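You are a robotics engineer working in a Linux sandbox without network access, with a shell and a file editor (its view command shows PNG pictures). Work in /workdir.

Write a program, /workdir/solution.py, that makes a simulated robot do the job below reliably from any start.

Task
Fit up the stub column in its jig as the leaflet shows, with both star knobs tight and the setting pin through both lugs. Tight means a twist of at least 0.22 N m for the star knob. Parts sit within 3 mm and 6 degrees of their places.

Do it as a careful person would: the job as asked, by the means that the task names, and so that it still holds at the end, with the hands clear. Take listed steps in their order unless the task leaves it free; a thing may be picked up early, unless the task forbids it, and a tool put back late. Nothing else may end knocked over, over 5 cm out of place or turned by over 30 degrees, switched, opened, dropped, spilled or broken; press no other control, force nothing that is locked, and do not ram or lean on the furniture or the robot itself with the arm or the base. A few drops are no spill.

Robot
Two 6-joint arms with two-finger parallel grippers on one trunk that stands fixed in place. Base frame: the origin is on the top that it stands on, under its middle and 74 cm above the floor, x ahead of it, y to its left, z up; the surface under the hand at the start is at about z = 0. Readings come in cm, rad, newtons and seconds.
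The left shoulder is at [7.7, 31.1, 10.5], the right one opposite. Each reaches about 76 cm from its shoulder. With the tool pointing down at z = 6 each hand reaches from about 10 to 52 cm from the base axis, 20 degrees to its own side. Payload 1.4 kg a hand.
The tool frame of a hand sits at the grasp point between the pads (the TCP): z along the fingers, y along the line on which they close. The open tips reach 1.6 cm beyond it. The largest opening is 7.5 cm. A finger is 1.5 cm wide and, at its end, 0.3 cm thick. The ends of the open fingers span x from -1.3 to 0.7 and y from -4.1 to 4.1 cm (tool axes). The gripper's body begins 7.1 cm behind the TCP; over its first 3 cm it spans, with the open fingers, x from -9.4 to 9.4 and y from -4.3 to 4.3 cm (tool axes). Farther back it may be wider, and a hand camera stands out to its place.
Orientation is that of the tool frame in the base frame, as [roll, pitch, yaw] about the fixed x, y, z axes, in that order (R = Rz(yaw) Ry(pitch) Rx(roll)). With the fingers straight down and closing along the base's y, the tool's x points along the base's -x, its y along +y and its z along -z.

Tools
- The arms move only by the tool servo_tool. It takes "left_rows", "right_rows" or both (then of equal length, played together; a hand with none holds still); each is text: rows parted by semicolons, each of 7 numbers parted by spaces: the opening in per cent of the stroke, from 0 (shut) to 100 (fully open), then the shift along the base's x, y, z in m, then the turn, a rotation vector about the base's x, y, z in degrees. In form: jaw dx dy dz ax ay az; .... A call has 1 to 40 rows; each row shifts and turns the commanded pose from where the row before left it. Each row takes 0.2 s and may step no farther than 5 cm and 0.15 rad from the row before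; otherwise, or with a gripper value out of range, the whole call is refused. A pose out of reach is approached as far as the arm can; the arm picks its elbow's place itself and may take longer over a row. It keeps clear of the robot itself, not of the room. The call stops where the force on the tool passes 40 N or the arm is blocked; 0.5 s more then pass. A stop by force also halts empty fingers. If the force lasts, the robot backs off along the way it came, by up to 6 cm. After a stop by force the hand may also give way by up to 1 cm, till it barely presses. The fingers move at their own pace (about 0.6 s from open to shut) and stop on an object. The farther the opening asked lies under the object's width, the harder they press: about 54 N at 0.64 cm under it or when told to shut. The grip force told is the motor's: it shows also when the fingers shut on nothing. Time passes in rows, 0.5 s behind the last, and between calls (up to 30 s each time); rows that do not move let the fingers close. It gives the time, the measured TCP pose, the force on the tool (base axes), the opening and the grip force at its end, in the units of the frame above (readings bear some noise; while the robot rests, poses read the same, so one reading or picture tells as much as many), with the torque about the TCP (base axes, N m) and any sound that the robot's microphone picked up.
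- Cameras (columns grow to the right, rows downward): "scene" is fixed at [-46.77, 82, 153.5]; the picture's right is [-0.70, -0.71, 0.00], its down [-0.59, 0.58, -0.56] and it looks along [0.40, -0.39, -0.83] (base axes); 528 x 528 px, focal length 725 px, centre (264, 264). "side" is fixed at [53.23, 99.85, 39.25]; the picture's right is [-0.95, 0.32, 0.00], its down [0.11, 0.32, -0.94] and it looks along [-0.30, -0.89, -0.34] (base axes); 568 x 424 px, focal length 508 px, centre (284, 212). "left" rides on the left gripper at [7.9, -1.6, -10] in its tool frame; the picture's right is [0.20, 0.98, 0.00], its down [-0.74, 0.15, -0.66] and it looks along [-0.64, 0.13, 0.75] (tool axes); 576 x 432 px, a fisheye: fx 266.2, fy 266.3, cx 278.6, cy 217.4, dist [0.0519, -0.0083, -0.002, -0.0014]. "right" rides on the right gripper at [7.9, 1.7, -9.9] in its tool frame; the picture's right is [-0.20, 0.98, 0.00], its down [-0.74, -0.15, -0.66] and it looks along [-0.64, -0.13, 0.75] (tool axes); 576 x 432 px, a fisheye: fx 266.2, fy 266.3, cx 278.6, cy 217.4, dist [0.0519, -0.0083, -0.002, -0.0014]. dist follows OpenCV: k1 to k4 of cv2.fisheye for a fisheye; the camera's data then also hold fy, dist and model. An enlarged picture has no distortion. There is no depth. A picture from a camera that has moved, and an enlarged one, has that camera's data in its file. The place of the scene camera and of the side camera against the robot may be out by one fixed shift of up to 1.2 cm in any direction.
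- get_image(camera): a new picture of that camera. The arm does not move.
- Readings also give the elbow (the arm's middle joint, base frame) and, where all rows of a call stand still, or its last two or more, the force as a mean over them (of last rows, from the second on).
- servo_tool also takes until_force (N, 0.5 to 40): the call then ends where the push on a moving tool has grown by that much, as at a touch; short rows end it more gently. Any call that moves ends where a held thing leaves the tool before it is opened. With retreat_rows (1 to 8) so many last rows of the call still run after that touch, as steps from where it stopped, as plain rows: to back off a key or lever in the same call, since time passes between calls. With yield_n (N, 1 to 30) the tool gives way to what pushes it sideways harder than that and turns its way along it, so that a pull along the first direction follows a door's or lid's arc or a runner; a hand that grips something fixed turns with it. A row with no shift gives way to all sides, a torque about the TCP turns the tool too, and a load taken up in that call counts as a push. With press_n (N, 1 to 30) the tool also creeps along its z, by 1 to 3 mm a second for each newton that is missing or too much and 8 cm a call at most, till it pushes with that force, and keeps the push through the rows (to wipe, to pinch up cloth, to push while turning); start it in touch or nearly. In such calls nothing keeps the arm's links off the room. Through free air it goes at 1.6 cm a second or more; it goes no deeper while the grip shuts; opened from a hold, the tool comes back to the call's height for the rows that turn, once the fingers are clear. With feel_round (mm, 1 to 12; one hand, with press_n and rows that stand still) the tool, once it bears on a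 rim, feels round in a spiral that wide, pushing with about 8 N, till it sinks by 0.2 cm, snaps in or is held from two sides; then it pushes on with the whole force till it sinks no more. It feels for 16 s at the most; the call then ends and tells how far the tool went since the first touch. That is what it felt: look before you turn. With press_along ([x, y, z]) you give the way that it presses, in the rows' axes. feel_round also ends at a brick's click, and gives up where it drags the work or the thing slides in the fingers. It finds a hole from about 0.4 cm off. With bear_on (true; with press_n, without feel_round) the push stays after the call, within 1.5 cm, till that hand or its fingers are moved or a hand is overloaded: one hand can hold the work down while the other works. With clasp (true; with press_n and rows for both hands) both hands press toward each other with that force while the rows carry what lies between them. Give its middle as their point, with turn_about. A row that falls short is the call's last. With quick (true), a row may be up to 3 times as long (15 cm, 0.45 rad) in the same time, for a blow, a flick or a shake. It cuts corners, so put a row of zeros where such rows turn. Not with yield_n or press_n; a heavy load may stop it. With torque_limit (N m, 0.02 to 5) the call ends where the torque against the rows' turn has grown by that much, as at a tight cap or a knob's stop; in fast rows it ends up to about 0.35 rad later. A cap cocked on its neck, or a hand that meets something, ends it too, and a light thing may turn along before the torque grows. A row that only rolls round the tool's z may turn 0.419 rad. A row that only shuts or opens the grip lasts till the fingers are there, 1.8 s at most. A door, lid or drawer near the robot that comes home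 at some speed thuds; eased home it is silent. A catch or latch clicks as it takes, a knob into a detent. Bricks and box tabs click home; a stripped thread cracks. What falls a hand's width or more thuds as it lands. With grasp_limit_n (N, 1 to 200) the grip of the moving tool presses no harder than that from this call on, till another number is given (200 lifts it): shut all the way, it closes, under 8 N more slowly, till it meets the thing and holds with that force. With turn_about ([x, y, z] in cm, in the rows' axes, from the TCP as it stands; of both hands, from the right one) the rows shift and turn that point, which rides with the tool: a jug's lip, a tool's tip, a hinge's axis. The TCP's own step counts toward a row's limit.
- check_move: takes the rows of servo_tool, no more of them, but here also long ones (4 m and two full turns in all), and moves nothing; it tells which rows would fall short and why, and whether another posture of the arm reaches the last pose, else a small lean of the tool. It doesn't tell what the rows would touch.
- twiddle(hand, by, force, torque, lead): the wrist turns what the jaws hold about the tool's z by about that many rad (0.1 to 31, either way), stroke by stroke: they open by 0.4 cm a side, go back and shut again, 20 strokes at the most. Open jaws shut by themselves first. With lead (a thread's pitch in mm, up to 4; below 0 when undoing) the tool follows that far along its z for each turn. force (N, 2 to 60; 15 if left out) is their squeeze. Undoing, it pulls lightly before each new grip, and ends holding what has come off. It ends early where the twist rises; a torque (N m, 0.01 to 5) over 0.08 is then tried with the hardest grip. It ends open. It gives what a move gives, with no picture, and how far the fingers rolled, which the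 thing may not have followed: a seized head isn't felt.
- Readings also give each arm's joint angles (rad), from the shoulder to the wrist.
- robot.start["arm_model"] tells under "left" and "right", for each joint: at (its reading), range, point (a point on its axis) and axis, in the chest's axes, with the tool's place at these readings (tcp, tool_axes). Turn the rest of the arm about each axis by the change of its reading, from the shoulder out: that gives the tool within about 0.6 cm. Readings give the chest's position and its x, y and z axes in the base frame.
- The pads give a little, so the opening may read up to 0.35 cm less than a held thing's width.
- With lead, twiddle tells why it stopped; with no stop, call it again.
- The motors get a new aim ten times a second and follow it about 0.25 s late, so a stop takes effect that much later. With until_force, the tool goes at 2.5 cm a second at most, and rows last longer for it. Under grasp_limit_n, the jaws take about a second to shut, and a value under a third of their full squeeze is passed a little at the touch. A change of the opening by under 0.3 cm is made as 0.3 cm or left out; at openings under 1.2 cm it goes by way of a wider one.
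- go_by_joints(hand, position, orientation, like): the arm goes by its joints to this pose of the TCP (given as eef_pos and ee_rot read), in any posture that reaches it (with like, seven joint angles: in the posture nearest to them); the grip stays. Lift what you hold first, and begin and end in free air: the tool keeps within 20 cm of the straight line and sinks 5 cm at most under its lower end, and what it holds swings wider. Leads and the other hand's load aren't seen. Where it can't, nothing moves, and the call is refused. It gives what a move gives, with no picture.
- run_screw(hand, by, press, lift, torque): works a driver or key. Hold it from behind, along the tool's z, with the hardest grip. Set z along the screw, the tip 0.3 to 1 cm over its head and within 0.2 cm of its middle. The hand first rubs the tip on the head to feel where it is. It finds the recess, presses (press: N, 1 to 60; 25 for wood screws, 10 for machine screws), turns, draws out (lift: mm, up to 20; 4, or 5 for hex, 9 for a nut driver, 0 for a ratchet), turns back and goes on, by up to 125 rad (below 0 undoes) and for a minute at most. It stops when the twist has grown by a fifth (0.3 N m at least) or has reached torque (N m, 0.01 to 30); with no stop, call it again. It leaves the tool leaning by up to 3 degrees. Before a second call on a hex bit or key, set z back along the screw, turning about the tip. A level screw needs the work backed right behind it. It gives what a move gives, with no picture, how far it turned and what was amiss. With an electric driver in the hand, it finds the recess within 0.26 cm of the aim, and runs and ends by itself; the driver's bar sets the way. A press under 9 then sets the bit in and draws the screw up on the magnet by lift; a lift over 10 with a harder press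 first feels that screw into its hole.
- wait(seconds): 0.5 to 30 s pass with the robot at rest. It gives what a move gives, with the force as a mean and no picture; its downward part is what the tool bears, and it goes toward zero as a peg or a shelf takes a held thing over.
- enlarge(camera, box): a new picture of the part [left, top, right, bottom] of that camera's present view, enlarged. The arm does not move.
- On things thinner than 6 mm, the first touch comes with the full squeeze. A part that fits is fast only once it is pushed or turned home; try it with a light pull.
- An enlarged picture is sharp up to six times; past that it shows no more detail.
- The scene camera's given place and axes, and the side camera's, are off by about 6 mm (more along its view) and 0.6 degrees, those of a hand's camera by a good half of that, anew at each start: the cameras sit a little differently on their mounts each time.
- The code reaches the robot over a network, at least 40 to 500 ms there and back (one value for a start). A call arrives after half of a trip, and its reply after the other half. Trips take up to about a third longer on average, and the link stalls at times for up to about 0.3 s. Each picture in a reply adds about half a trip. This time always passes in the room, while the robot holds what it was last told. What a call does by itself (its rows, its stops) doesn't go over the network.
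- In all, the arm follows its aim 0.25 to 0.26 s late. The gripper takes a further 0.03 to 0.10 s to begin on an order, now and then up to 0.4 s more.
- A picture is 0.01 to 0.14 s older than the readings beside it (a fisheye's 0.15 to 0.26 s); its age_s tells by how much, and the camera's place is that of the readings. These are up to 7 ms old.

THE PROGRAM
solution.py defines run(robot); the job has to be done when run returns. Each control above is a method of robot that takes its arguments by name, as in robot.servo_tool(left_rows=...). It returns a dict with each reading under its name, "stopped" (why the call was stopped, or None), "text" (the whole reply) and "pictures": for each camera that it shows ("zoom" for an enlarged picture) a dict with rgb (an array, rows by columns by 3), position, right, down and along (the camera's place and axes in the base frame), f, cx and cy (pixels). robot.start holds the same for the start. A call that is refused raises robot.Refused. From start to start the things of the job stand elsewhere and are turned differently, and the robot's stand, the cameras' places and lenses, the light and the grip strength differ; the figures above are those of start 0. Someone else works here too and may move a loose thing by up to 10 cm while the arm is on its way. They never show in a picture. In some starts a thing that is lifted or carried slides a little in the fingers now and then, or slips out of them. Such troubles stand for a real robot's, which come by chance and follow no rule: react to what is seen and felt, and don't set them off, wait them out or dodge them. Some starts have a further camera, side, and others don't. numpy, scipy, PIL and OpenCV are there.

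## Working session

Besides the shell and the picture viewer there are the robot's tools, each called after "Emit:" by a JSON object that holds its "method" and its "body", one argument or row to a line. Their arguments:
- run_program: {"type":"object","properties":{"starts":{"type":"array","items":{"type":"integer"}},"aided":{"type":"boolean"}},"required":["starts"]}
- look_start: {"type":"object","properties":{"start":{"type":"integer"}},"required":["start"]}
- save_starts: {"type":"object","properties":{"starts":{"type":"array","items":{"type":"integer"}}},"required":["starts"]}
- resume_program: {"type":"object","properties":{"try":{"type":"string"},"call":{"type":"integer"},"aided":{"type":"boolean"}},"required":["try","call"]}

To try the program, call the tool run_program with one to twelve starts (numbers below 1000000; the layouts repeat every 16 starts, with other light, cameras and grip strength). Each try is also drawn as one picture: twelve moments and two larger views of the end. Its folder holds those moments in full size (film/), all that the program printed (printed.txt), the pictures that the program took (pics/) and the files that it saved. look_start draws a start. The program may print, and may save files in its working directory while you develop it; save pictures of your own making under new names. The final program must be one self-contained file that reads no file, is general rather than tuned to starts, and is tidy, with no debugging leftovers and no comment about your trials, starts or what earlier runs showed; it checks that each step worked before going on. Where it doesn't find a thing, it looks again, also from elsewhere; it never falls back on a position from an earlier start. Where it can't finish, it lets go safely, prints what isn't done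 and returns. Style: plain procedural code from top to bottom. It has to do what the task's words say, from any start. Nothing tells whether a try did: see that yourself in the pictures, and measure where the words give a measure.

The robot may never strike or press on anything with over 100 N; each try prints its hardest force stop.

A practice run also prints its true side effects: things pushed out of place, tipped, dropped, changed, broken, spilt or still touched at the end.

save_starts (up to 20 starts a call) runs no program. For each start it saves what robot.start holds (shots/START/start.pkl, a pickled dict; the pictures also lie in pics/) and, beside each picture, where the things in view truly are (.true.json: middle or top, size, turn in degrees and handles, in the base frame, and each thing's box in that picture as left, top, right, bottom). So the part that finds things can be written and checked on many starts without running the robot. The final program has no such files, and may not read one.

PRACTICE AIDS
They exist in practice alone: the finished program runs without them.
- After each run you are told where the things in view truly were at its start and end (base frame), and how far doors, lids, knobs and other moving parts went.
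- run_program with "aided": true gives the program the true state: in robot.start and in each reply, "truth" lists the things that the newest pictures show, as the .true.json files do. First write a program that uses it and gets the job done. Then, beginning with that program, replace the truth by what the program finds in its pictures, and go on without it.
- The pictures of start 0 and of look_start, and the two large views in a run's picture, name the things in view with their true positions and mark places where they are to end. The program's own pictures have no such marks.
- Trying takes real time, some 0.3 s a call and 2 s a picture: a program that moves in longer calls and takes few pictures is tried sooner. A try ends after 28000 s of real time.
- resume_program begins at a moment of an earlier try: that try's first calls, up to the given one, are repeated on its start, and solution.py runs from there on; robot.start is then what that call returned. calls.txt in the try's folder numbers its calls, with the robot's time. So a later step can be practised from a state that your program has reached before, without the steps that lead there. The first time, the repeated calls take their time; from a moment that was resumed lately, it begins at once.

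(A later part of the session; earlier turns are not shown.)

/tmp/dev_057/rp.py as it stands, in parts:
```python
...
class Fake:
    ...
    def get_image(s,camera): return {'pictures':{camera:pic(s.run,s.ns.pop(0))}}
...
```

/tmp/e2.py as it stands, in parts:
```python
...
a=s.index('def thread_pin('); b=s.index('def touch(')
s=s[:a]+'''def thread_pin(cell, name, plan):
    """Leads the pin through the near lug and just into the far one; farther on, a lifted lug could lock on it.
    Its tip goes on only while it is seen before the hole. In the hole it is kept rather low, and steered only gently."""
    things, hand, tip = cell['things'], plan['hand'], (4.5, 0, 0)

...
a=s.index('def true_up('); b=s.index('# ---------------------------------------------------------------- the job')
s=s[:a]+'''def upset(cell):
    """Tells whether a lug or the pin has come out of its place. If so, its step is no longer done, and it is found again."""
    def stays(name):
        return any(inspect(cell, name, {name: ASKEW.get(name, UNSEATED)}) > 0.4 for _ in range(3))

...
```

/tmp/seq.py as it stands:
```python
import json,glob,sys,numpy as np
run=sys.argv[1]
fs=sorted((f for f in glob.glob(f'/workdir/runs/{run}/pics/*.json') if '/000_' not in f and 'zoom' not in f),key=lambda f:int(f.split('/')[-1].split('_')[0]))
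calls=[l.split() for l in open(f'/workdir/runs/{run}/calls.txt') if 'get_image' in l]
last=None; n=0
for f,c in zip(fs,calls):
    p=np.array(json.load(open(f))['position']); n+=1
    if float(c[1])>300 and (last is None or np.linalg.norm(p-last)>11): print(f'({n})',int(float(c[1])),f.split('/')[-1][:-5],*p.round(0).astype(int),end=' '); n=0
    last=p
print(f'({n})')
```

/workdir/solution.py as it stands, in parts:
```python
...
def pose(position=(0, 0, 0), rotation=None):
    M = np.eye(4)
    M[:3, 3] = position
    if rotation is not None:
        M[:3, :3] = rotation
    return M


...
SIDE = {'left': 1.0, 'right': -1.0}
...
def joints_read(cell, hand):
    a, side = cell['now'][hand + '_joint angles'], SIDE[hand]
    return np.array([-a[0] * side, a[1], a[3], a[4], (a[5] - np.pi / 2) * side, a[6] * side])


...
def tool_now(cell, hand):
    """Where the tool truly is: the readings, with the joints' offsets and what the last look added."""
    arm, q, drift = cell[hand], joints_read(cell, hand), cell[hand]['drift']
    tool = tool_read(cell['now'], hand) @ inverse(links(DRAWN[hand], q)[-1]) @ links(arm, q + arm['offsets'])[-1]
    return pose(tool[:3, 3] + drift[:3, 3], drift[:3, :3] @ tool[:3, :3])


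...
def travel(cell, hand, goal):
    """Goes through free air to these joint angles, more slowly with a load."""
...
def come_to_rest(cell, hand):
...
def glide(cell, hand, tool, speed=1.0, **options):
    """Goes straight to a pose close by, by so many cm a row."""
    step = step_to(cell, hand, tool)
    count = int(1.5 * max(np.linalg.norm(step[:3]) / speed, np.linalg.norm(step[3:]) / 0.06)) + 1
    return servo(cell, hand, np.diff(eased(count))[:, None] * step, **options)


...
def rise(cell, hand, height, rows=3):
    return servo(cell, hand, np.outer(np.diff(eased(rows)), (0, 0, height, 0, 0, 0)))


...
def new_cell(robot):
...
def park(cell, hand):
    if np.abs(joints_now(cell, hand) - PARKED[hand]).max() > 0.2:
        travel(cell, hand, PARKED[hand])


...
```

```bash
cd /workdir; ls runs/057_start523/film runs/045_start427/snaps | head -30; python /tmp/seq.py 057_start523 | cut -c1-1500; python - <<'E'
import cv2,glob,numpy as np
fs=sorted(glob.glob('/workdir/runs/045_start427/snaps/*.jpg'))
ims=[cv2.imread(fs[k-1])[:,:576] for k in (71,72,75,76)]
im=np.vstack([np.hstack(ims[:2]),np.hstack(ims[2:])])
cv2.imwrite('/tmp/a.png',im); print(im.shape)
E
```

```text
runs/045_start427/snaps:
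001.jpg
002.jpg
003.jpg
004.jpg
005.jpg
006.jpg
007.jpg
008.jpg
009.jpg
010.jpg
011.jpg
012.jpg
013.jpg
014.jpg
015.jpg
016.jpg
017.jpg
018.jpg
019.jpg
020.jpg
021.jpg
022.jpg
023.jpg
024.jpg
025.jpg
026.jpg
027.jpg
028.jpg
029.jpg
(37) 309 174_left 24 29 19 (5) 346 199_left 0 58 16 (5) 382 225_left 38 27 20 (6) 431 261_left 11 44 16 (5) 471 285_left 24 23 19 (7) 525 325_left 46 27 18 (5) 562 349_left 34 27 20 (3) 591 367_left 30 40 19 (1) 602 372_left 41 30 24 (14) 968 510_left 36 -18 17 (1) 979 519_left 38 -6 29 (2) 998 527_left 25 -11 19 (1) 1018 533_left 38 9 26 (3) 1030 543_left 37 -15 20 (7) 1074 577_left 25 11 23 (19) 1465 732_left 48 60 28 (3) 1479 740_left 48 47 17 (7) 1535 777_left 34 29 14 (17) 1697 876_right 16 -17 23 (5) 1739 903_right 10 16 18 (5) 1804 943_left -4 16 13 (5) 1842 969_left 13 23 15 (5) 1890 996_left 19 -1 23 (6) 1946 1026_left 27 24 25 (23) 2116 1142_left 18 30 22 (3) 2135 1152_left 17 3 23 (6) 2183 1183_left 29 30 23 (7) 2238 1219_left 35 41 23 (3) 2256 1229_left 24 -5 20 (5) 2296 1255_left 35 27 24 (7) 2345 1288_left 16 21 19 (3) 2364 1298_left 45 45 18 (6) 2414 1329_left 29 33 25 (7) 2475 1366_right 12 -8 10 (5) 2514 1393_right 32 11 20 (23) 2748 1536_left 44 29 16 (4) 2797 1564_right 46 4 8 (5) 2845 1595_right 29 11 19 (7) 2921 1640_left 14 23 30 (6) 2952 1659_left 40 2 10 (5) 2999 1688_left 6 24 20 (18) 3101 1768_right 28 8 30 (3) 3112 1776_right 23 10 18 (8) 3189 1826_right 29 7 28 (2)
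(1152, 1152, 3)
```

View /tmp/a.png

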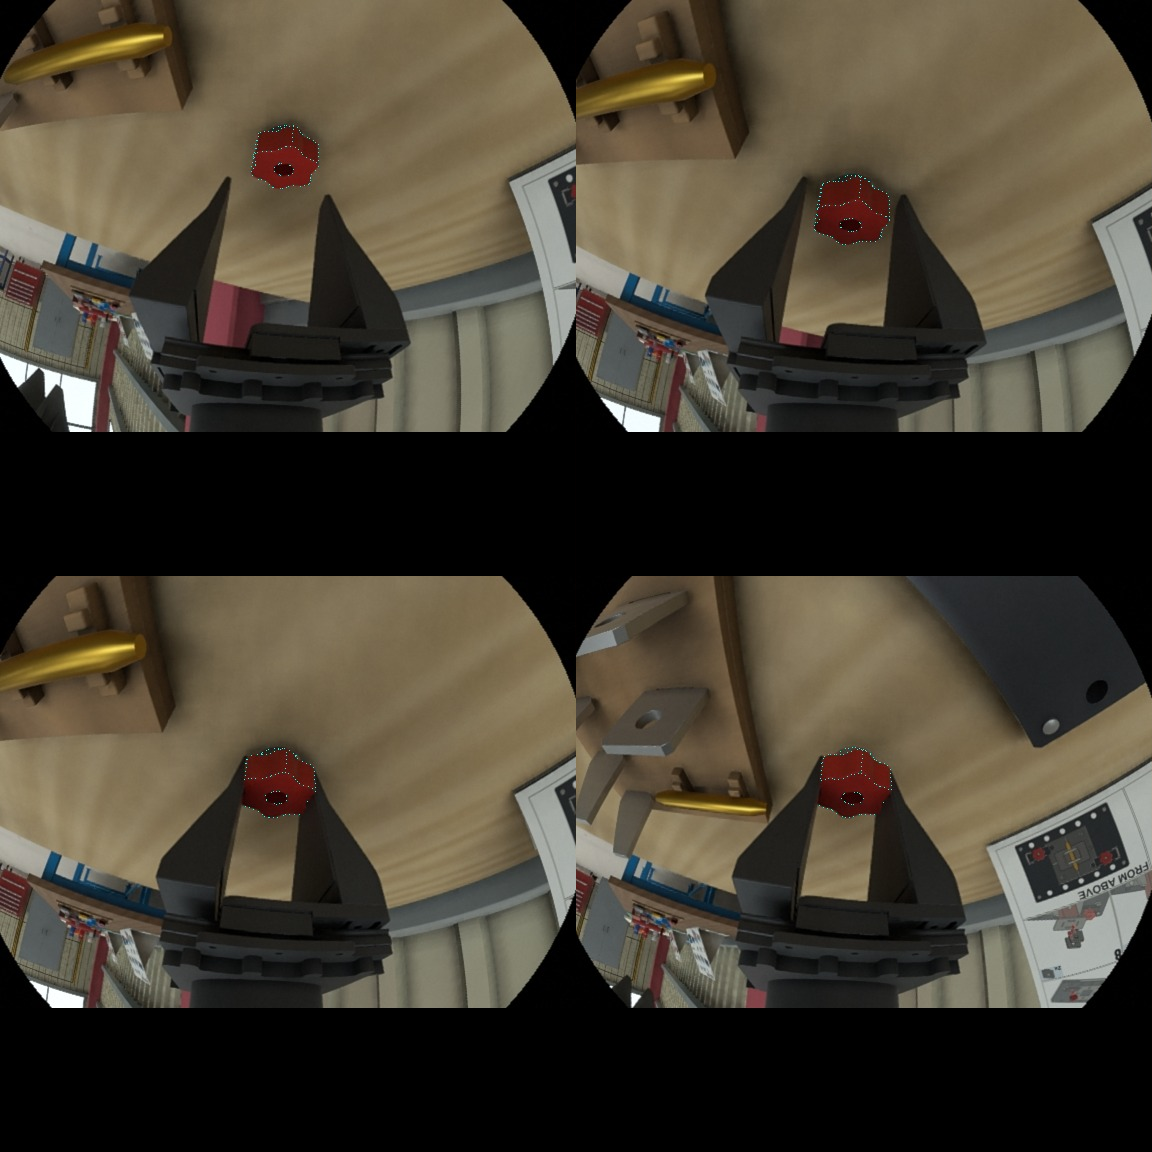

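```bash
cd /workdir; awk '$2>960 && $2<1035' runs/057_start523/calls.txt | tr '\n' ';'; sed -n 2098,2145p solution.py
```

```text
455 960.3 s servo_tool;456 963.3 s servo_tool;457 966.4 s servo_tool;458 967.7 s wait;459 968.1 s get_image;460 968.8 s enlarge;461 970.5 s servo_tool;462 972.5 s servo_tool;463 973.7 s servo_tool;464 976.6 s servo_tool;465 978.2 s servo_tool;466 979.5 s wait;467 979.9 s get_image;468 982.9 s servo_tool;469 984.2 s wait;470 985.6 s wait;471 985.9 s get_image;472 986.5 s enlarge;473 997.1 s servo_tool;474 998.5 s wait;475 998.8 s get_image;476 999.4 s enlarge;477 1009.9 s servo_tool;478 1015.4 s servo_tool;479 1016.7 s wait;480 1018.0 s wait;481 1018.4 s get_image;482 1019.9 s wait;483 1020.2 s get_image;484 1021.9 s wait;485 1022.2 s get_image;486 1022.8 s enlarge;487 1026.3 s servo_tool;488 1028.7 s servo_tool;489 1030.2 s wait;490 1030.5 s get_image;491 1031.3 s enlarge;492 1033.0 s servo_tool;493 1034.6 s servo_tool;def look_at_place(cell, name, plan, rough=False):
    """Looks at the held thing and at the place that it goes to."""
    if not still_held(cell, name):
        raise Trouble(f'the {name} slipped out')
    x, y, z = SIGHT[kind_of(name)]
    points = apply(goal_of(cell, plan), list(itertools.product((-x, x), (-y, y), (-0.5, z))))
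    if name == 'pin':
        points = np.vstack([points, corners_of(cell['things'], name)])
    base = plan['place']['parent']
    for afresh in (rough, True):
        found = look(cell, plan['hand'], base or name, None if rough and base else points, rough=afresh)
        if found is None or found > 0.3:
            return
    raise Trouble(f'the {base or name} was not seen')


def carry(cell, name, plan):
    """Takes the held thing through free air to just short of its place; where the post will hide it, it is looked at first."""
    M, back = goal_of(cell, plan), inverse(cell['things'][name]['at'])
    park(cell, other(plan['hand']))
    if kind_of(name) == 'gusset' and plan['place']['parent'] == 'sole' and back[0, 0] < 0:
        hover(cell, plan['hand'], [M @ shift(1.5, y, z) @ back for z in (6.5, 5) for y in (6, -6, 4.5, -4.5)] + [lifted('gusset', plan['place'], M) @ back])
        look_at_load(cell, name)
        back = inverse(cell['things'][name]['at'])
    hover(cell, plan['hand'], [lifted(kind_of(name), plan['place'], M, more) @ back for more in (2, 1, 0)])
    look_at_place(cell, name, plan, rough=True)
    look_at_load(cell, name)
    ways = ways_at(cell, name, plan['place'], {0: present_hold(cell, name)}, [plan['to']['alike']])
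    if not ways:
        raise Trouble(f'the {name} has shifted too far in the fingers')
    plan['to'] = ways[0]


def line_up(cell, name, plan, M, within, point=(0, 0, 0)):
    """Brings the held thing, by sight, to M from its planned pose."""
    hand, things = plan['hand'], cell['things']
    for _ in range(4):
        settle(cell, hand, holding_at(cell, name, plan, M), 0.7 * within, apply(things[name]['at'], point))
        look_at_place(cell, name, plan)
        far, turned = miss(cell, hand, holding_at(cell, name, plan, M), apply(things[name]['at'], point))
        if far < within and turned < 0.9:
            return
        if far > 1.2:
            break
    if far > within + 0.45:
        raise Trouble(f'something holds the {name} up')
```

```bash
cd /workdir; cp dev/final_057.py /tmp/keep_solution.py; cat dev/final_057.py > /tmp/probe.py; cat >> /tmp/probe.py <<'E'


def run(robot):
    np.set_printoptions(precision=2, suppress=True)
    robot.start = dict(robot.start, pictures={h: robot.get_image(camera=h)['pictures'][h] for h in SIDE})
    cell = new_cell(robot)
    for hand in SIDE:
        rise(cell, hand, 5, 5)
    park(cell, 'right'); park(cell, 'left')
    hand = 'left'
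    for elbow in (0.5, 0.57, 0.68, 0.85):
        for speed in (1.0, 0.5, 0.25):
            q = np.array([-0.89, 0.82 - 0.55 * (elbow - 0.55), elbow, 1.3, -0.08, -0.19])
            try:
                travel(cell, hand, q)
            except Trouble as t:
                print('travel', t, cell['now']['stopped']); continue
            cell[hand]['drift'] = np.eye(4)
            come_to_rest(cell, hand)
            home = tool_now(cell, hand)
            out = []
            radial = np.array([np.cos(-0.89), np.sin(-0.89), 0])
            for step in ((0, 0, 2.5), (0, 0, -2.5), (0, 0, 4.5), (0, 0, -4.5), -2 * radial, 2 * radial):
                stop = glide(cell, hand, pose(step) @ tool_now(cell, hand), speed)
                out.append(('STOP ' + stop[:60] if stop else 'ok', round(float(np.linalg.norm(cell['now']['left_wrist_force'])), 1), round(float(joints_read(cell, hand)[2]), 2)))
            print(elbow, speed, home[:3, 3], out, flush=True)
E
cp /tmp/probe.py solution.py; head -5 runs/057_start523/calls.txt
```

```text
1 2.1 s servo_tool
2 4.6 s servo_tool
3 6.8 s servo_tool
4 9.1 s servo_tool
5 11.5 s servo_tool
```

Emit:
{"method": "resume_program", "body": {
  "try": "057_start523",
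  "call": 1
}}

```text
start 523: the program ran to its end; ended at 306 s after 117 calls; force stops 12, the hardest at 40 N; side effects: none; picture: runs/059_start523/film.png
truly, at the start (base frame, cm): sole plate middle [30.9, 50.3, 2.3], turned -88.0 degrees; slotted head plate middle [43.9, 50.7, 2.3], turned -88.0 degrees; square post middle [57.5, 59.2, 5.3], turned 50.0 degrees; stiffener gusset middle [13.8, -2.1, 4.7], turned -144.0 degrees; stiffener gusset middle [16.8, -6.1, 4.7], turned -144.0 degrees; stiffener gusset middle [19.7, -10.2, 4.7], turned -144.0 degrees; stiffener gusset middle [22.7, -14.2, 4.7], turned -144.0 degrees; fork lug middle [20.7, 2.9, 3.9], turned -144.0 degrees; fork lug middle [23.6, -1.2, 3.9], turned -144.0 degrees; setting pin middle [28.3, -7.6, 3.4], turned -54.0 degrees; clamp strap middle [9.3, 58.4, 0.5], turned 9.0 degrees; clamp strap middle [12.2, 49.7, 0.5], turned 79.0 degrees; star knob middle [48.3, 19.5, 1.2], turned -158.0 degrees; star knob middle [40.1, -9.2, 1.2], turned 56.0 degrees; plate rest middle [36.1, 50.4, 1.0], turned -88.0 degrees; stub column leaflet middle [63.7, 21.8, 13.3], turned -88.0 degrees
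truly, at the end (base frame, cm): sole plate middle [30.9, 50.3, 2.3], turned -88.0 degrees; slotted head plate middle [43.9, 50.7, 2.3], turned -88.0 degrees; square post middle [57.5, 59.2, 5.3], turned 50.0 degrees; stiffener gusset middle [13.8, -2.1, 4.7], turned -144.0 degrees; stiffener gusset middle [16.8, -6.1, 4.7], turned -144.0 degrees; stiffener gusset middle [19.7, -10.2, 4.7], turned -144.0 degrees; stiffener gusset middle [22.7, -14.2, 4.7], turned -144.0 degrees; fork lug middle [20.7, 2.9, 3.9], turned -144.0 degrees; fork lug middle [23.6, -1.2, 3.9], turned -144.0 degrees; setting pin middle [28.3, -7.6, 3.4], turned -54.0 degrees; clamp strap middle [9.3, 58.4, 0.5], turned 9.0 degrees; clamp strap middle [12.2, 49.7, 0.5], turned 79.0 degrees; star knob middle [48.3, 19.5, 1.2], turned -158.0 degrees; star knob middle [40.1, -9.2, 1.2], turned 56.0 degrees; gusset holder middle [21.6, -5.7, 1.6], turned -54.0 degrees; stub column leaflet middle [63.7, 21.8, 13.3], turned -88.0 degrees
: the force on the tool passed i', 8.8, 0.5), ('ok', 12.1, 0.72), ('ok', 37.4, 0.43), ('STOP stopped in row 2 (left hand): the force on the tool passed i', 9.2, 0.54), ('ok', 7.3, 0.82), ('ok', 8.1, 0.58)]
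0.5 0.5 [ 39.27 -11.73  16.38] [('STOP stopped in row 4 (left hand): the force on the tool passed i', 2.2, 0.52), ('ok', 6.4, 0.76), ('STOP stopped in row 13 (left hand): the force on the tool passed ', 2.2, 0.49), ('ok', 4.8, 0.84), ('ok', 1.4, 1.05), ('ok', 2.9, 0.85)]
0.5 0.25 [ 38.93 -11.34  15.93] [('STOP stopped in row 6 (left hand): the force on the tool passed i', 0.2, 0.52), ('ok', 4.2, 0.77), ('STOP stopped in row 21 (left hand): the force on the tool passed ', 7.0, 0.5), ('ok', 3.4, 0.86), ('ok', 2.0, 1.06), ('ok', 2.4, 0.88)]
0.57 1.0 [ 38.01 -10.28  16.23] [('STOP stopped in row 4 (left hand): the force on the tool passed i', 22.7, 0.5), ('ok', 9.8, 0.74), ('ok', 26.9, 0.41), ('ok', 9.4, 0.84), ('ok', 6.1, 1.02), ('ok', 3.1, 0.86)]
0.57 0.5 [ 38.31 -10.63  16.07] [('STOP stopped in row 5 (left hand): the force on the tool passed i', 7.4, 0.5), ('ok', 7.8, 0.74), ('STOP stopped in row 12 (left hand): the force on the tool passed ', 4.1, 0.48), ('ok', 7.1, 0.84), ('ok', 3.1, 1.04), ('ok', 7.1, 0.85)]
0.57 0.25 [ 38.01 -10.17  16.15] [('STOP stopped in row 8 (left hand): the force on the tool passed i', 8.4, 0.52), ('ok', 3.8, 0.76), ('STOP stopped in row 20 (left hand): the force on the tool passed ', 7.2, 0.5), ('ok', 3.2, 0.87), ('ok', 3.5, 1.06), ('ok', 10.1, 0.88)]
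0.68 1.0 [36.42 -8.19 14.95] [('ok', 13.4, 0.34), ('ok', 9.0, 0.66), ('ok', 38.4, 0.41), ('ok', 11.8, 0.8), ('ok', 4.0, 1.02), ('ok', 3.7, 0.83)]
0.68 0.5 [36.45 -8.21 15.14] [('STOP stopped in row 9 (left hand): the force on the tool passed i', 36.1, 0.38), ('STOP stopped in row 4 (left hand): the arm was blocked; the comma', 1.1, 0.24), ('ok', 3.1, 0.21), ('ok', 10.4, 0.0), ('ok', 6.8, 0.0), ('ok', 5.7, 0.01)]
0.68 0.25 [ 38.34 -10.26  17.06] [('ok', 0.3, 0.02), ('ok', 1.7, 0.02), ('ok', 6.6, 0.39), ('ok', 4.0, 0.94), ('ok', 2.6, 1.08), ('ok', 2.8, 0.93)]
0.85 1.0 [34.52 -5.92 15.04] [('ok', 9.6, 0.61), ('ok', 5.6, 0.83), ('ok', 14.7, 0.51), ('ok', 6.5, 0.92), ('ok', 3.1, 1.1), ('ok', 3.5, 0.95)]
0.85 0.5 [34.47 -5.84 15.12] [('ok', 8.0, 0.6), ('ok', 4.1, 0.83), ('ok', 14.1, 0.5), ('ok', 2.6, 0.93), ('ok', 5.5, 1.1), ('ok', 3.0, 0.94)]
0.85 0.25 [34.39 -5.84 15.19] [('ok', 7.7, 0.62), ('ok', 3.0, 0.84), ('ok', 8.7, 0.5), ('ok', 2.1, 0.93), ('ok', 3.3, 1.1), ('ok', 2.2, 0.95)]
```

```bash
cd /workdir; cp dev/final_057.py solution.py; md5sum solution.py; d=$(ls -d runs/* | tail -1); echo $d; cat $d/printed.txt | cut -c1-600
```

```text
7e586f1ab813b13c4ddd014c9a98e824  solution.py
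runs/059_start523
0.5 1.0 [ 38.51 -10.89  16.45] [('STOP stopped in row 4 (left hand): the force on the tool passed i', 8.8, 0.5), ('ok', 12.1, 0.72), ('ok', 37.4, 0.43), ('STOP stopped in row 2 (left hand): the force on the tool passed i', 9.2, 0.54), ('ok', 7.3, 0.82), ('ok', 8.1, 0.58)]
0.5 0.5 [ 39.27 -11.73  16.38] [('STOP stopped in row 4 (left hand): the force on the tool passed i', 2.2, 0.52), ('ok', 6.4, 0.76), ('STOP stopped in row 13 (left hand): the force on the tool passed ', 2.2, 0.49), ('ok', 4.8, 0.84), ('ok', 1.4, 1.05), ('ok', 2.9, 0.85)]
0.5 0.25 [ 38.93 -11.34  15.93] [('STOP stopped in row 6 (left hand): the force on the tool passed i', 0.2, 0.52), ('ok', 4.2, 0.77), ('STOP stopped in row 21 (left hand): the force on the tool passed ', 7.0, 0.5), ('ok', 3.4, 0.86), ('ok', 2.0, 1.06), ('ok', 2.4, 0.88)]
0.57 1.0 [ 38.01 -10.28  16.23] [('STOP stopped in row 4 (left hand): the force on the tool passed i', 22.7, 0.5), ('ok', 9.8, 0.74), ('ok', 26.9, 0.41), ('ok', 9.4, 0.84), ('ok', 6.1, 1.02), ('ok', 3.1, 0.86)]
0.57 0.5 [ 38.31 -10.63  16.07] [('STOP stopped in row 5 (left hand): the force on the tool passed i', 7.4, 0.5), ('ok', 7.8, 0.74), ('STOP stopped in row 12 (left hand): the force on the tool passed ', 4.1, 0.48), ('ok', 7.1, 0.84), ('ok', 3.1, 1.04), ('ok', 7.1, 0.85)]
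0.57 0.25 [ 38.01 -10.17  16.15] [('STOP stopped in row 8 (left hand): the force on the tool passed i', 8.4, 0.52), ('ok', 3.8, 0.76), ('STOP stopped in row 20 (left hand): the force on the tool passed ', 7.2, 0.5), ('ok', 3.2, 0.87), ('ok', 3.5, 1.06), ('ok', 10.1, 0.88)]
0.68 1.0 [36.42 -8.19 14.95] [('ok', 13.4, 0.34), ('ok', 9.0, 0.66), ('ok', 38.4, 0.41), ('ok', 11.8, 0.8), ('ok', 4.0, 1.02), ('ok', 3.7, 0.83)]
0.68 0.5 [36.45 -8.21 15.14] [('STOP stopped in row 9 (left hand): the force on the tool passed i', 36.1, 0.38), ('STOP stopped in row 4 (left hand): the arm was blocked; the comma', 1.1, 0.24), ('ok', 3.1, 0.21), ('ok', 10.4, 0.0), ('ok', 6.8, 0.0), ('ok', 5.7, 0.01)]
0.68 0.25 [ 38.34 -10.26  17.06] [('ok', 0.3, 0.02), ('ok', 1.7, 0.02), ('ok', 6.6, 0.39), ('ok', 4.0, 0.94), ('ok', 2.6, 1.08), ('ok', 2.8, 0.93)]
0.85 1.0 [34.52 -5.92 15.04] [('ok', 9.6, 0.61), ('ok', 5.6, 0.83), ('ok', 14.7, 0.51), ('ok', 6.5, 0.92), ('ok', 3.1, 1.1), ('ok', 3.5, 0.95)]
0.85 0.5 [34.47 -5.84 15.12] [('ok', 8.0, 0.6), ('ok', 4.1, 0.83), ('ok', 14.1, 0.5), ('ok', 2.6, 0.93), ('ok', 5.5, 1.1), ('ok', 3.0, 0.94)]
0.85 0.25 [34.39 -5.84 15.19] [('ok', 7.7, 0.62), ('ok', 3.0, 0.84), ('ok', 8.7, 0.5), ('ok', 2.1, 0.93), ('ok', 3.3, 1.1), ('ok', 2.2, 0.95)]
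```

Emit:
{"method": "run_program", "body": {
  "starts": [539,541,542,544,545,547,549,551]
}}

```text
start 539: the program ran to its end; ended at 3001 s after 1729 calls; force stops 0; side effects: none; picture: runs/060_start539/film.png
truly, at the start (base frame, cm): sole plate middle [30.9, 50.3, 2.3], turned -88.0 degrees; slotted head plate middle [43.9, 50.7, 2.3], turned -88.0 degrees; square post middle [57.5, 59.2, 5.3], turned 50.0 degrees; stiffener gusset middle [13.8, -2.1, 4.7], turned -144.0 degrees; stiffener gusset middle [16.8, -6.1, 4.7], turned -144.0 degrees; stiffener gusset middle [19.7, -10.2, 4.7], turned -144.0 degrees; stiffener gusset middle [22.7, -14.2, 4.7], turned -144.0 degrees; fork lug middle [20.7, 2.9, 3.9], turned -144.0 degrees; fork lug middle [23.6, -1.2, 3.9], turned -144.0 degrees; setting pin middle [28.3, -7.6, 3.4], turned -54.0 degrees; clamp strap middle [9.3, 58.4, 0.5], turned 9.0 degrees; clamp strap middle [12.2, 49.7, 0.5], turned 79.0 degrees; star knob middle [48.3, 19.5, 1.2], turned -158.0 degrees; star knob middle [40.1, -9.2, 1.2], turned 56.0 degrees; plate rest middle [36.1, 50.4, 1.0], turned -88.0 degrees; stub column leaflet middle [63.7, 21.8, 13.3], turned -88.0 degrees
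truly, at the end (base frame, cm): sole plate middle [32.0, 25.0, 2.3], turned -180.0 degrees; slotted head plate middle [32.0, 25.0, 12.3], turned 90.0 degrees; square post middle [32.0, 25.0, 7.3], turned -90.0 degrees; stiffener gusset middle [36.5, 25.0, 5.3], turned 1.0 degrees; stiffener gusset middle [32.0, 29.5, 5.3], turned 91.0 degrees; stiffener gusset middle [32.0, 20.5, 5.3], turned -89.0 degrees; stiffener gusset middle [27.6, 24.9, 5.3], turned -180.0 degrees; fork lug middle [30.4, 25.1, 14.5], turned -90.0 degrees; fork lug middle [33.6, 25.1, 14.5], turned -90.0 degrees; setting pin middle [31.9, 25.1, 15.1], turned 89.0 degrees; clamp strap middle [36.6, 34.1, 3.1], turned 90.0 degrees; clamp strap middle [27.6, 15.9, 3.1], turned -90.0 degrees; star knob middle [36.5, 34.0, 4.8], turned -22.0 degrees; star knob middle [27.5, 16.0, 4.8], turned 40.0 degrees; plate rest middle [36.1, 50.5, 1.0], turned -88.0 degrees; stub column leaflet middle [63.7, 21.8, 13.3], turned -88.0 degrees
The column is fitted up, with both knobs tight and the pin through both lugs.

start 541: the program ran to its end; ended at 3268 s after 1947 calls; force stops 0; side effects: none; picture: runs/060_start541/film.png
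truly, at the start (base frame, cm): sole plate middle [51.1, 45.4, 2.3], turned -129.0 degrees; slotted head plate middle [61.2, 37.2, 2.3], turned -129.0 degrees; square post middle [82.3, 39.7, 5.3], turned 68.0 degrees; stiffener gusset middle [26.7, 2.9, 4.7], turned 144.0 degrees; stiffener gusset middle [23.7, -1.2, 4.7], turned 144.0 degrees; stiffener gusset middle [20.7, -5.2, 4.7], turned 144.0 degrees; stiffener gusset middle [17.8, -9.2, 4.7], turned 144.0 degrees; fork lug middle [33.5, -2.1, 3.9], turned 144.0 degrees; fork lug middle [30.5, -6.2, 3.9], turned 144.0 degrees; setting pin middle [25.8, -12.6, 3.4], turned -126.0 degrees; clamp strap middle [68.8, 52.5, 0.5], turned 57.0 degrees; clamp strap middle [46.6, 58.2, 0.5], turned 51.0 degrees; star knob middle [34.0, -25.9, 1.2], turned 91.0 degrees; star knob middle [50.1, 1.4, 1.2], turned 117.0 degrees; plate rest middle [55.2, 42.1, 1.0], turned -129.0 degrees; gusset holder middle [25.6, -5.7, 1.6], turned -126.0 degrees
truly, at the end (base frame, cm): sole plate middle [40.3, 16.2, 2.3], turned 135.0 degrees; slotted head plate middle [40.3, 16.3, 12.3], turned -135.0 degrees; square post middle [40.3, 16.2, 7.3], turned 44.0 degrees; stiffener gusset middle [43.5, 19.4, 5.3], turned 45.0 degrees; stiffener gusset middle [37.1, 13.1, 5.3], turned -135.0 degrees; stiffener gusset middle [37.2, 19.4, 5.3], turned 135.0 degrees; stiffener gusset middle [43.5, 13.0, 5.3], turned -45.0 degrees; fork lug middle [41.5, 15.2, 14.5], turned -135.0 degrees; fork lug middle [39.2, 17.5, 14.5], turned -135.0 degrees; setting pin middle [40.5, 16.2, 15.1], turned -135.0 degrees; clamp strap middle [49.8, 19.4, 3.1], turned 45.0 degrees; clamp strap middle [30.7, 13.0, 3.1], turned 46.0 degrees; star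 knob middle [49.9, 19.4, 4.8], turned 178.0 degrees; star knob middle [30.8, 13.1, 4.8], turned 173.0 degrees; plate rest middle [55.2, 42.1, 1.0], turned -129.0 degrees; gusset holder middle [25.6, -5.7, 1.6], turned -126.0 degrees
The column is fitted up, with both knobs tight and the pin through both lugs.

start 542: the program ran to its end; ended at 2690 s after 1556 calls; force stops 0; side effects: none; picture: runs/060_start542/film.png
truly, at the start (base frame, cm): sole plate middle [23.6, 42.4, 2.3], turned -100.0 degrees; slotted head plate middle [36.4, 40.1, 2.3], turned -100.0 degrees; square post middle [54.7, 53.7, 5.3], turned -72.0 degrees; stiffener gusset middle [28.2, -10.6, 4.7], turned -167.0 degrees; stiffener gusset middle [29.3, -15.5, 4.7], turned -167.0 degrees; stiffener gusset middle [30.4, -20.4, 4.7], turned -167.0 degrees; stiffener gusset middle [31.5, -25.3, 4.7], turned -167.0 degrees; fork lug middle [36.5, -8.8, 3.9], turned -167.0 degrees; fork lug middle [37.5, -13.7, 3.9], turned -167.0 degrees; setting pin middle [39.3, -21.5, 3.4], turned -77.0 degrees; clamp strap middle [7.9, 51.7, 0.5], turned -23.0 degrees; clamp strap middle [33.2, 59.6, 0.5], turned 2.0 degrees; star knob middle [49.2, 11.0, 1.2], turned -117.0 degrees; star knob middle [57.2, -13.2, 1.2], turned 175.0 degrees; gusset holder middle [33.9, -17.0, 1.6], turned -77.0 degrees; plate rest middle [28.8, 41.5, 1.0], turned -100.0 degrees
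truly, at the end (base frame, cm): sole plate middle [32.0, 15.0, 2.3], turned -180.0 degrees; slotted head plate middle [32.0, 15.1, 12.3], turned 90.0 degrees; square post middle [32.0, 15.0, 7.3], turned -90.0 degrees; stiffener gusset middle [32.0, 19.4, 5.3], turned 91.0 degrees; stiffener gusset middle [32.0, 10.6, 5.3], turned -90.0 degrees; stiffener gusset middle [27.6, 15.0, 5.3], turned 180.0 degrees; stiffener gusset middle [36.5, 15.0, 5.3], turned 0.0 degrees; fork lug middle [30.4, 15.1, 14.5], turned -90.0 degrees; fork lug middle [33.6, 15.1, 14.5], turned -90.0 degrees; setting pin middle [32.1, 15.1, 15.1], turned -90.0 degrees; clamp strap middle [36.5, 24.1, 3.1], turned 90.0 degrees; clamp strap middle [27.5, 6.0, 3.1], turned -89.0 degrees; star knob middle [27.5, 6.0, 4.8], turned -138.0 degrees; star knob middle [36.5, 24.0, 4.8], turned -79.0 degrees; plate rest middle [28.8, 41.5, 1.0], turned -100.0 degrees; gusset holder middle [33.9, -17.0, 1.6], turned -77.0 degrees
The column is fitted up, with both knobs tight and the pin through both lugs.

start 544: the program ran to its end; ended at 3000 s after 1604 calls; force stops 0; side effects: none; picture: runs/060_start544/film.png
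truly, at the start (base frame, cm): sole plate middle [29.0, 45.8, 2.3], turned -82.0 degrees; slotted head plate middle [41.8, 47.6, 2.3], turned -82.0 degrees; square post middle [11.2, 50.3, 5.3], turned 179.0 degrees; stiffener gusset middle [21.5, -3.6, 4.7], turned 180.0 degrees; stiffener gusset middle [21.5, -8.6, 4.7], turned 180.0 degrees; stiffener gusset middle [21.5, -13.6, 4.7], turned 180.0 degrees; stiffener gusset middle [21.5, -18.6, 4.7], turned 180.0 degrees; fork lug middle [30.0, -3.6, 3.9], turned 180.0 degrees; fork lug middle [30.0, -8.6, 3.9], turned 180.0 degrees; setting pin middle [30.0, -16.6, 3.4], turned -90.0 degrees; clamp strap middle [15.0, 42.0, 0.5], turned 122.0 degrees; clamp strap middle [54.9, 44.9, 0.5], turned 66.0 degrees; star knob middle [29.2, -26.1, 1.2], turned -121.0 degrees; star knob middle [55.4, -16.1, 1.2], turned -68.0 degrees; plate rest middle [34.2, 46.5, 1.0], turned -82.0 degrees; gusset holder middle [25.7, -11.1, 1.6], turned -90.0 degrees
truly, at the end (base frame, cm): sole plate middle [32.0, 15.0, 2.3], turned -180.0 degrees; slotted head plate middle [32.1, 15.1, 12.3], turned 90.0 degrees; square post middle [32.1, 15.0, 7.3], turned 90.0 degrees; stiffener gusset middle [36.5, 15.1, 5.3], turned 0.0 degrees; stiffener gusset middle [32.0, 19.5, 5.3], turned 90.0 degrees; stiffener gusset middle [32.1, 10.5, 5.3], turned -90.0 degrees; stiffener gusset middle [27.5, 15.0, 5.3], turned -179.0 degrees; fork lug middle [30.5, 15.1, 14.5], turned -90.0 degrees; fork lug middle [33.7, 15.1, 14.5], turned -91.0 degrees; setting pin middle [32.1, 15.1, 15.1], turned -91.0 degrees; clamp strap middle [27.5, 6.0, 3.1], turned -90.0 degrees; clamp strap middle [36.5, 24.1, 3.1], turned -90.0 degrees; star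 knob middle [27.5, 6.0, 4.8], turned -23.0 degrees; star knob middle [36.5, 24.0, 4.8], turned 156.0 degrees; plate rest middle [34.1, 46.5, 1.0], turned -82.0 degrees; gusset holder middle [25.7, -11.1, 1.6], turned -90.0 degrees
The column is fitted up, with both knobs tight and the pin through both lugs.

start 545: the program ran to its end; ended at 3207 s after 1865 calls; force stops 0; side effects: none; picture: runs/060_start545/film.png
truly, at the start (base frame, cm): sole plate middle [29.9, 23.7, 2.3], turned -89.0 degrees; slotted head plate middle [42.9, 23.9, 2.3], turned -89.0 degrees; square post middle [58.9, 42.2, 5.3], turned -131.0 degrees; stiffener gusset middle [24.6, -22.3, 4.7], turned -170.0 degrees; stiffener gusset middle [25.5, -27.3, 4.7], turned -170.0 degrees; stiffener gusset middle [26.4, -32.2, 4.7], turned -170.0 degrees; stiffener gusset middle [27.3, -37.1, 4.7], turned -170.0 degrees; fork lug middle [32.9, -20.8, 3.9], turned -170.0 degrees; fork lug middle [33.8, -25.7, 3.9], turned -170.0 degrees; setting pin middle [35.2, -33.6, 3.4], turned -80.0 degrees; clamp strap middle [15.5, 8.7, 0.5], turned -14.0 degrees; clamp strap middle [18.1, 36.0, 0.5], turned -118.0 degrees; star knob middle [51.6, -37.0, 1.2], turned 91.0 degrees; star knob middle [49.5, -26.9, 1.2], turned 109.0 degrees; plate rest middle [35.2, 23.8, 1.0], turned -89.0 degrees; gusset holder middle [30.0, -29.0, 1.6], turned -80.0 degrees
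truly, at the end (base frame, cm): sole plate middle [32.0, 0.0, 2.3], turned -90.0 degrees; slotted head plate middle [32.0, 0.1, 12.3], turned -90.0 degrees; square post middle [32.0, 0.1, 7.3], turned 90.0 degrees; stiffener gusset middle [27.5, 0.0, 5.3], turned 179.0 degrees; stiffener gusset middle [32.0, 4.5, 5.3], turned 90.0 degrees; stiffener gusset middle [32.0, -4.5, 5.3], turned -90.0 degrees; stiffener gusset middle [36.5, 0.0, 5.3], turned 0.0 degrees; fork lug middle [30.4, 0.1, 14.5], turned -90.0 degrees; fork lug middle [33.6, 0.1, 14.5], turned -90.0 degrees; setting pin middle [31.9, 0.1, 15.1], turned -90.0 degrees; clamp strap middle [36.5, 9.0, 3.1], turned -90.0 degrees; clamp strap middle [27.5, -9.0, 3.1], turned -90.0 degrees; star knob middle [36.5, 9.0, 4.8], turned 104.0 degrees; star knob middle [27.5, -9.0, 4.8], turned 92.0 degrees; gusset holder middle [30.0, -29.0, 1.6], turned -80.0 degrees; plate rest middle [35.2, 23.8, 1.0], turned -89.0 degrees
The column is fitted up, with both knobs tight and the pin through both lugs.

start 547: the program ran to its end; ended at 2703 s after 1770 calls; force stops 0; side effects: none; picture: runs/060_start547/film.png
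truly, at the start (base frame, cm): sole plate middle [34.5, 53.1, 2.3], turned -90.0 degrees; slotted head plate middle [47.5, 53.1, 2.3], turned -90.0 degrees; square post middle [46.9, 72.7, 5.3], turned -36.0 degrees; stiffener gusset middle [15.4, -0.5, 4.7], turned -159.0 degrees; stiffener gusset middle [17.2, -5.2, 4.7], turned -159.0 degrees; stiffener gusset middle [19.0, -9.8, 4.7], turned -159.0 degrees; stiffener gusset middle [20.8, -14.5, 4.7], turned -159.0 degrees; fork lug middle [23.2, 2.6, 3.9], turned -159.0 degrees; fork lug middle [25.0, -2.1, 3.9], turned -159.0 degrees; setting pin middle [27.9, -9.6, 3.4], turned -69.0 degrees; clamp strap middle [48.6, 36.0, 0.5], turned 29.0 degrees; clamp strap middle [21.4, 64.4, 0.5], turned 6.0 degrees; star knob middle [37.5, 7.1, 1.2], turned 161.0 degrees; star knob middle [50.0, 4.8, 1.2], turned 136.0 degrees; stub column leaflet middle [66.1, 28.7, 13.3], turned -91.0 degrees; plate rest middle [39.7, 53.1, 1.0], turned -90.0 degrees
truly, at the end (base frame, cm): sole plate middle [32.0, 25.0, 2.3], turned -180.0 degrees; slotted head plate middle [32.1, 25.0, 12.3], turned -90.0 degrees; square post middle [32.0, 25.0, 7.3], turned -90.0 degrees; stiffener gusset middle [32.0, 29.5, 5.3], turned 90.0 degrees; stiffener gusset middle [36.4, 25.0, 5.3], turned 1.0 degrees; stiffener gusset middle [32.0, 20.5, 5.3], turned -90.0 degrees; stiffener gusset middle [27.5, 25.0, 5.3], turned -180.0 degrees; fork lug middle [30.5, 25.0, 14.5], turned -90.0 degrees; fork lug middle [33.7, 25.0, 14.5], turned -90.0 degrees; setting pin middle [32.1, 25.0, 15.1], turned 89.0 degrees; clamp strap middle [27.5, 16.0, 3.1], turned -90.0 degrees; clamp strap middle [36.5, 34.1, 3.1], turned 90.0 degrees; star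 knob middle [27.5, 16.0, 4.8], turned -143.0 degrees; star knob middle [36.5, 34.0, 4.8], turned -142.0 degrees; plate rest middle [39.7, 53.1, 1.0], turned -90.0 degrees; gusset holder middle [22.0, -6.0, 1.6], turned -69.0 degrees
The column is fitted up, with both knobs tight and the pin through both lugs.

start 549: the program ran to its end; ended at 2862 s after 1559 calls; force stops 0; side effects: none; picture: runs/060_start549/film.png
truly, at the start (base frame, cm): sole plate middle [18.2, 41.6, 2.3], turned -85.0 degrees; slotted head plate middle [31.2, 42.7, 2.3], turned -85.0 degrees; square post middle [45.0, 20.8, 5.3], turned -70.0 degrees; stiffener gusset middle [29.7, -9.3, 4.7], turned 179.0 degrees; stiffener gusset middle [29.6, -14.2, 4.7], turned 179.0 degrees; stiffener gusset middle [29.5, -19.2, 4.7], turned 179.0 degrees; stiffener gusset middle [29.4, -24.2, 4.7], turned 179.0 degrees; fork lug middle [38.2, -9.4, 3.9], turned 179.0 degrees; fork lug middle [38.0, -14.4, 3.9], turned 179.0 degrees; setting pin middle [37.9, -22.4, 3.4], turned -91.0 degrees; clamp strap middle [47.2, 37.3, 0.5], turned 76.0 degrees; clamp strap middle [54.9, 45.5, 0.5], turned 70.0 degrees; star knob middle [19.7, -15.2, 1.2], turned -88.0 degrees; star knob middle [46.0, -10.9, 1.2], turned 132.0 degrees; gusset holder middle [33.7, -16.8, 1.6], turned -91.0 degrees; plate rest middle [23.4, 42.1, 1.0], turned -85.0 degrees
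truly, at the end (base frame, cm): sole plate middle [32.0, 15.0, 2.3], turned 90.0 degrees; slotted head plate middle [32.0, 15.1, 12.3], turned 90.0 degrees; square post middle [32.0, 15.0, 7.3], turned -90.0 degrees; stiffener gusset middle [32.0, 19.4, 5.3], turned 91.0 degrees; stiffener gusset middle [32.0, 10.5, 5.3], turned -90.0 degrees; stiffener gusset middle [36.5, 15.0, 5.3], turned 0.0 degrees; stiffener gusset middle [27.5, 15.0, 5.3], turned 180.0 degrees; fork lug middle [30.4, 15.0, 14.5], turned -90.0 degrees; fork lug middle [33.6, 15.0, 14.5], turned -90.0 degrees; setting pin middle [31.9, 15.0, 15.1], turned -89.0 degrees; clamp strap middle [36.5, 24.0, 3.1], turned 90.0 degrees; clamp strap middle [27.6, 6.1, 3.1], turned -90.0 degrees; star knob middle [36.5, 24.0, 4.8], turned 32.0 degrees; star knob middle [27.5, 6.0, 4.8], turned -141.0 degrees; plate rest middle [23.4, 42.1, 1.0], turned -85.0 degrees; gusset holder middle [33.7, -16.8, 1.6], turned -91.0 degrees
The column is fitted up, with both knobs tight and the pin through both lugs.

start 551: the program ran to its end; ended at 2830 s after 1717 calls; force stops 0; side effects: none; picture: runs/060_start551/film.png
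truly, at the start (base frame, cm): sole plate middle [33.1, 31.1, 2.3], turned -70.0 degrees; slotted head plate middle [45.3, 35.5, 2.3], turned -70.0 degrees; square post middle [51.0, 49.8, 5.3], turned -132.0 degrees; stiffener gusset middle [19.3, -18.9, 4.7], turned -165.0 degrees; stiffener gusset middle [20.6, -23.7, 4.7], turned -165.0 degrees; stiffener gusset middle [21.9, -28.5, 4.7], turned -165.0 degrees; stiffener gusset middle [23.2, -33.4, 4.7], turned -165.0 degrees; fork lug middle [27.5, -16.7, 3.9], turned -165.0 degrees; fork lug middle [28.8, -21.5, 3.9], turned -165.0 degrees; setting pin middle [30.9, -29.2, 3.4], turned -75.0 degrees; clamp strap middle [21.2, 50.4, 0.5], turned -145.0 degrees; clamp strap middle [14.4, 35.0, 0.5], turned -77.0 degrees; star knob middle [43.8, 8.0, 1.2], turned 17.0 degrees; star knob middle [15.2, -5.4, 1.2], turned -131.0 degrees; plate rest middle [38.0, 32.9, 1.0], turned -70.0 degrees; gusset holder middle [25.3, -25.0, 1.6], turned -75.0 degrees
truly, at the end (base frame, cm): sole plate middle [32.0, 5.0, 2.3], turned -90.0 degrees; slotted head plate middle [31.9, 5.0, 12.3], turned -90.0 degrees; square post middle [32.0, 5.0, 7.3], turned 90.0 degrees; stiffener gusset middle [36.5, 5.0, 5.3], turned 0.0 degrees; stiffener gusset middle [32.0, 0.5, 5.3], turned -89.0 degrees; stiffener gusset middle [27.5, 5.0, 5.3], turned 180.0 degrees; stiffener gusset middle [32.0, 9.5, 5.3], turned 90.0 degrees; fork lug middle [30.3, 5.0, 14.5], turned -91.0 degrees; fork lug middle [33.5, 4.9, 14.5], turned -90.0 degrees; setting pin middle [32.1, 5.0, 15.1], turned -91.0 degrees; clamp strap middle [27.5, -3.9, 3.1], turned 90.0 degrees; clamp strap middle [36.4, 14.0, 3.1], turned 90.0 degrees; star knob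 middle [27.5, -4.0, 4.8], turned -21.0 degrees; star knob middle [36.5, 14.0, 4.8], turned -91.0 degrees; plate rest middle [38.0, 32.9, 1.0], turned -70.0 degrees; gusset holder middle [25.3, -25.0, 1.6], turned -75.0 degrees
The column is fitted up, with both knobs tight and the pin through both lugs.
```

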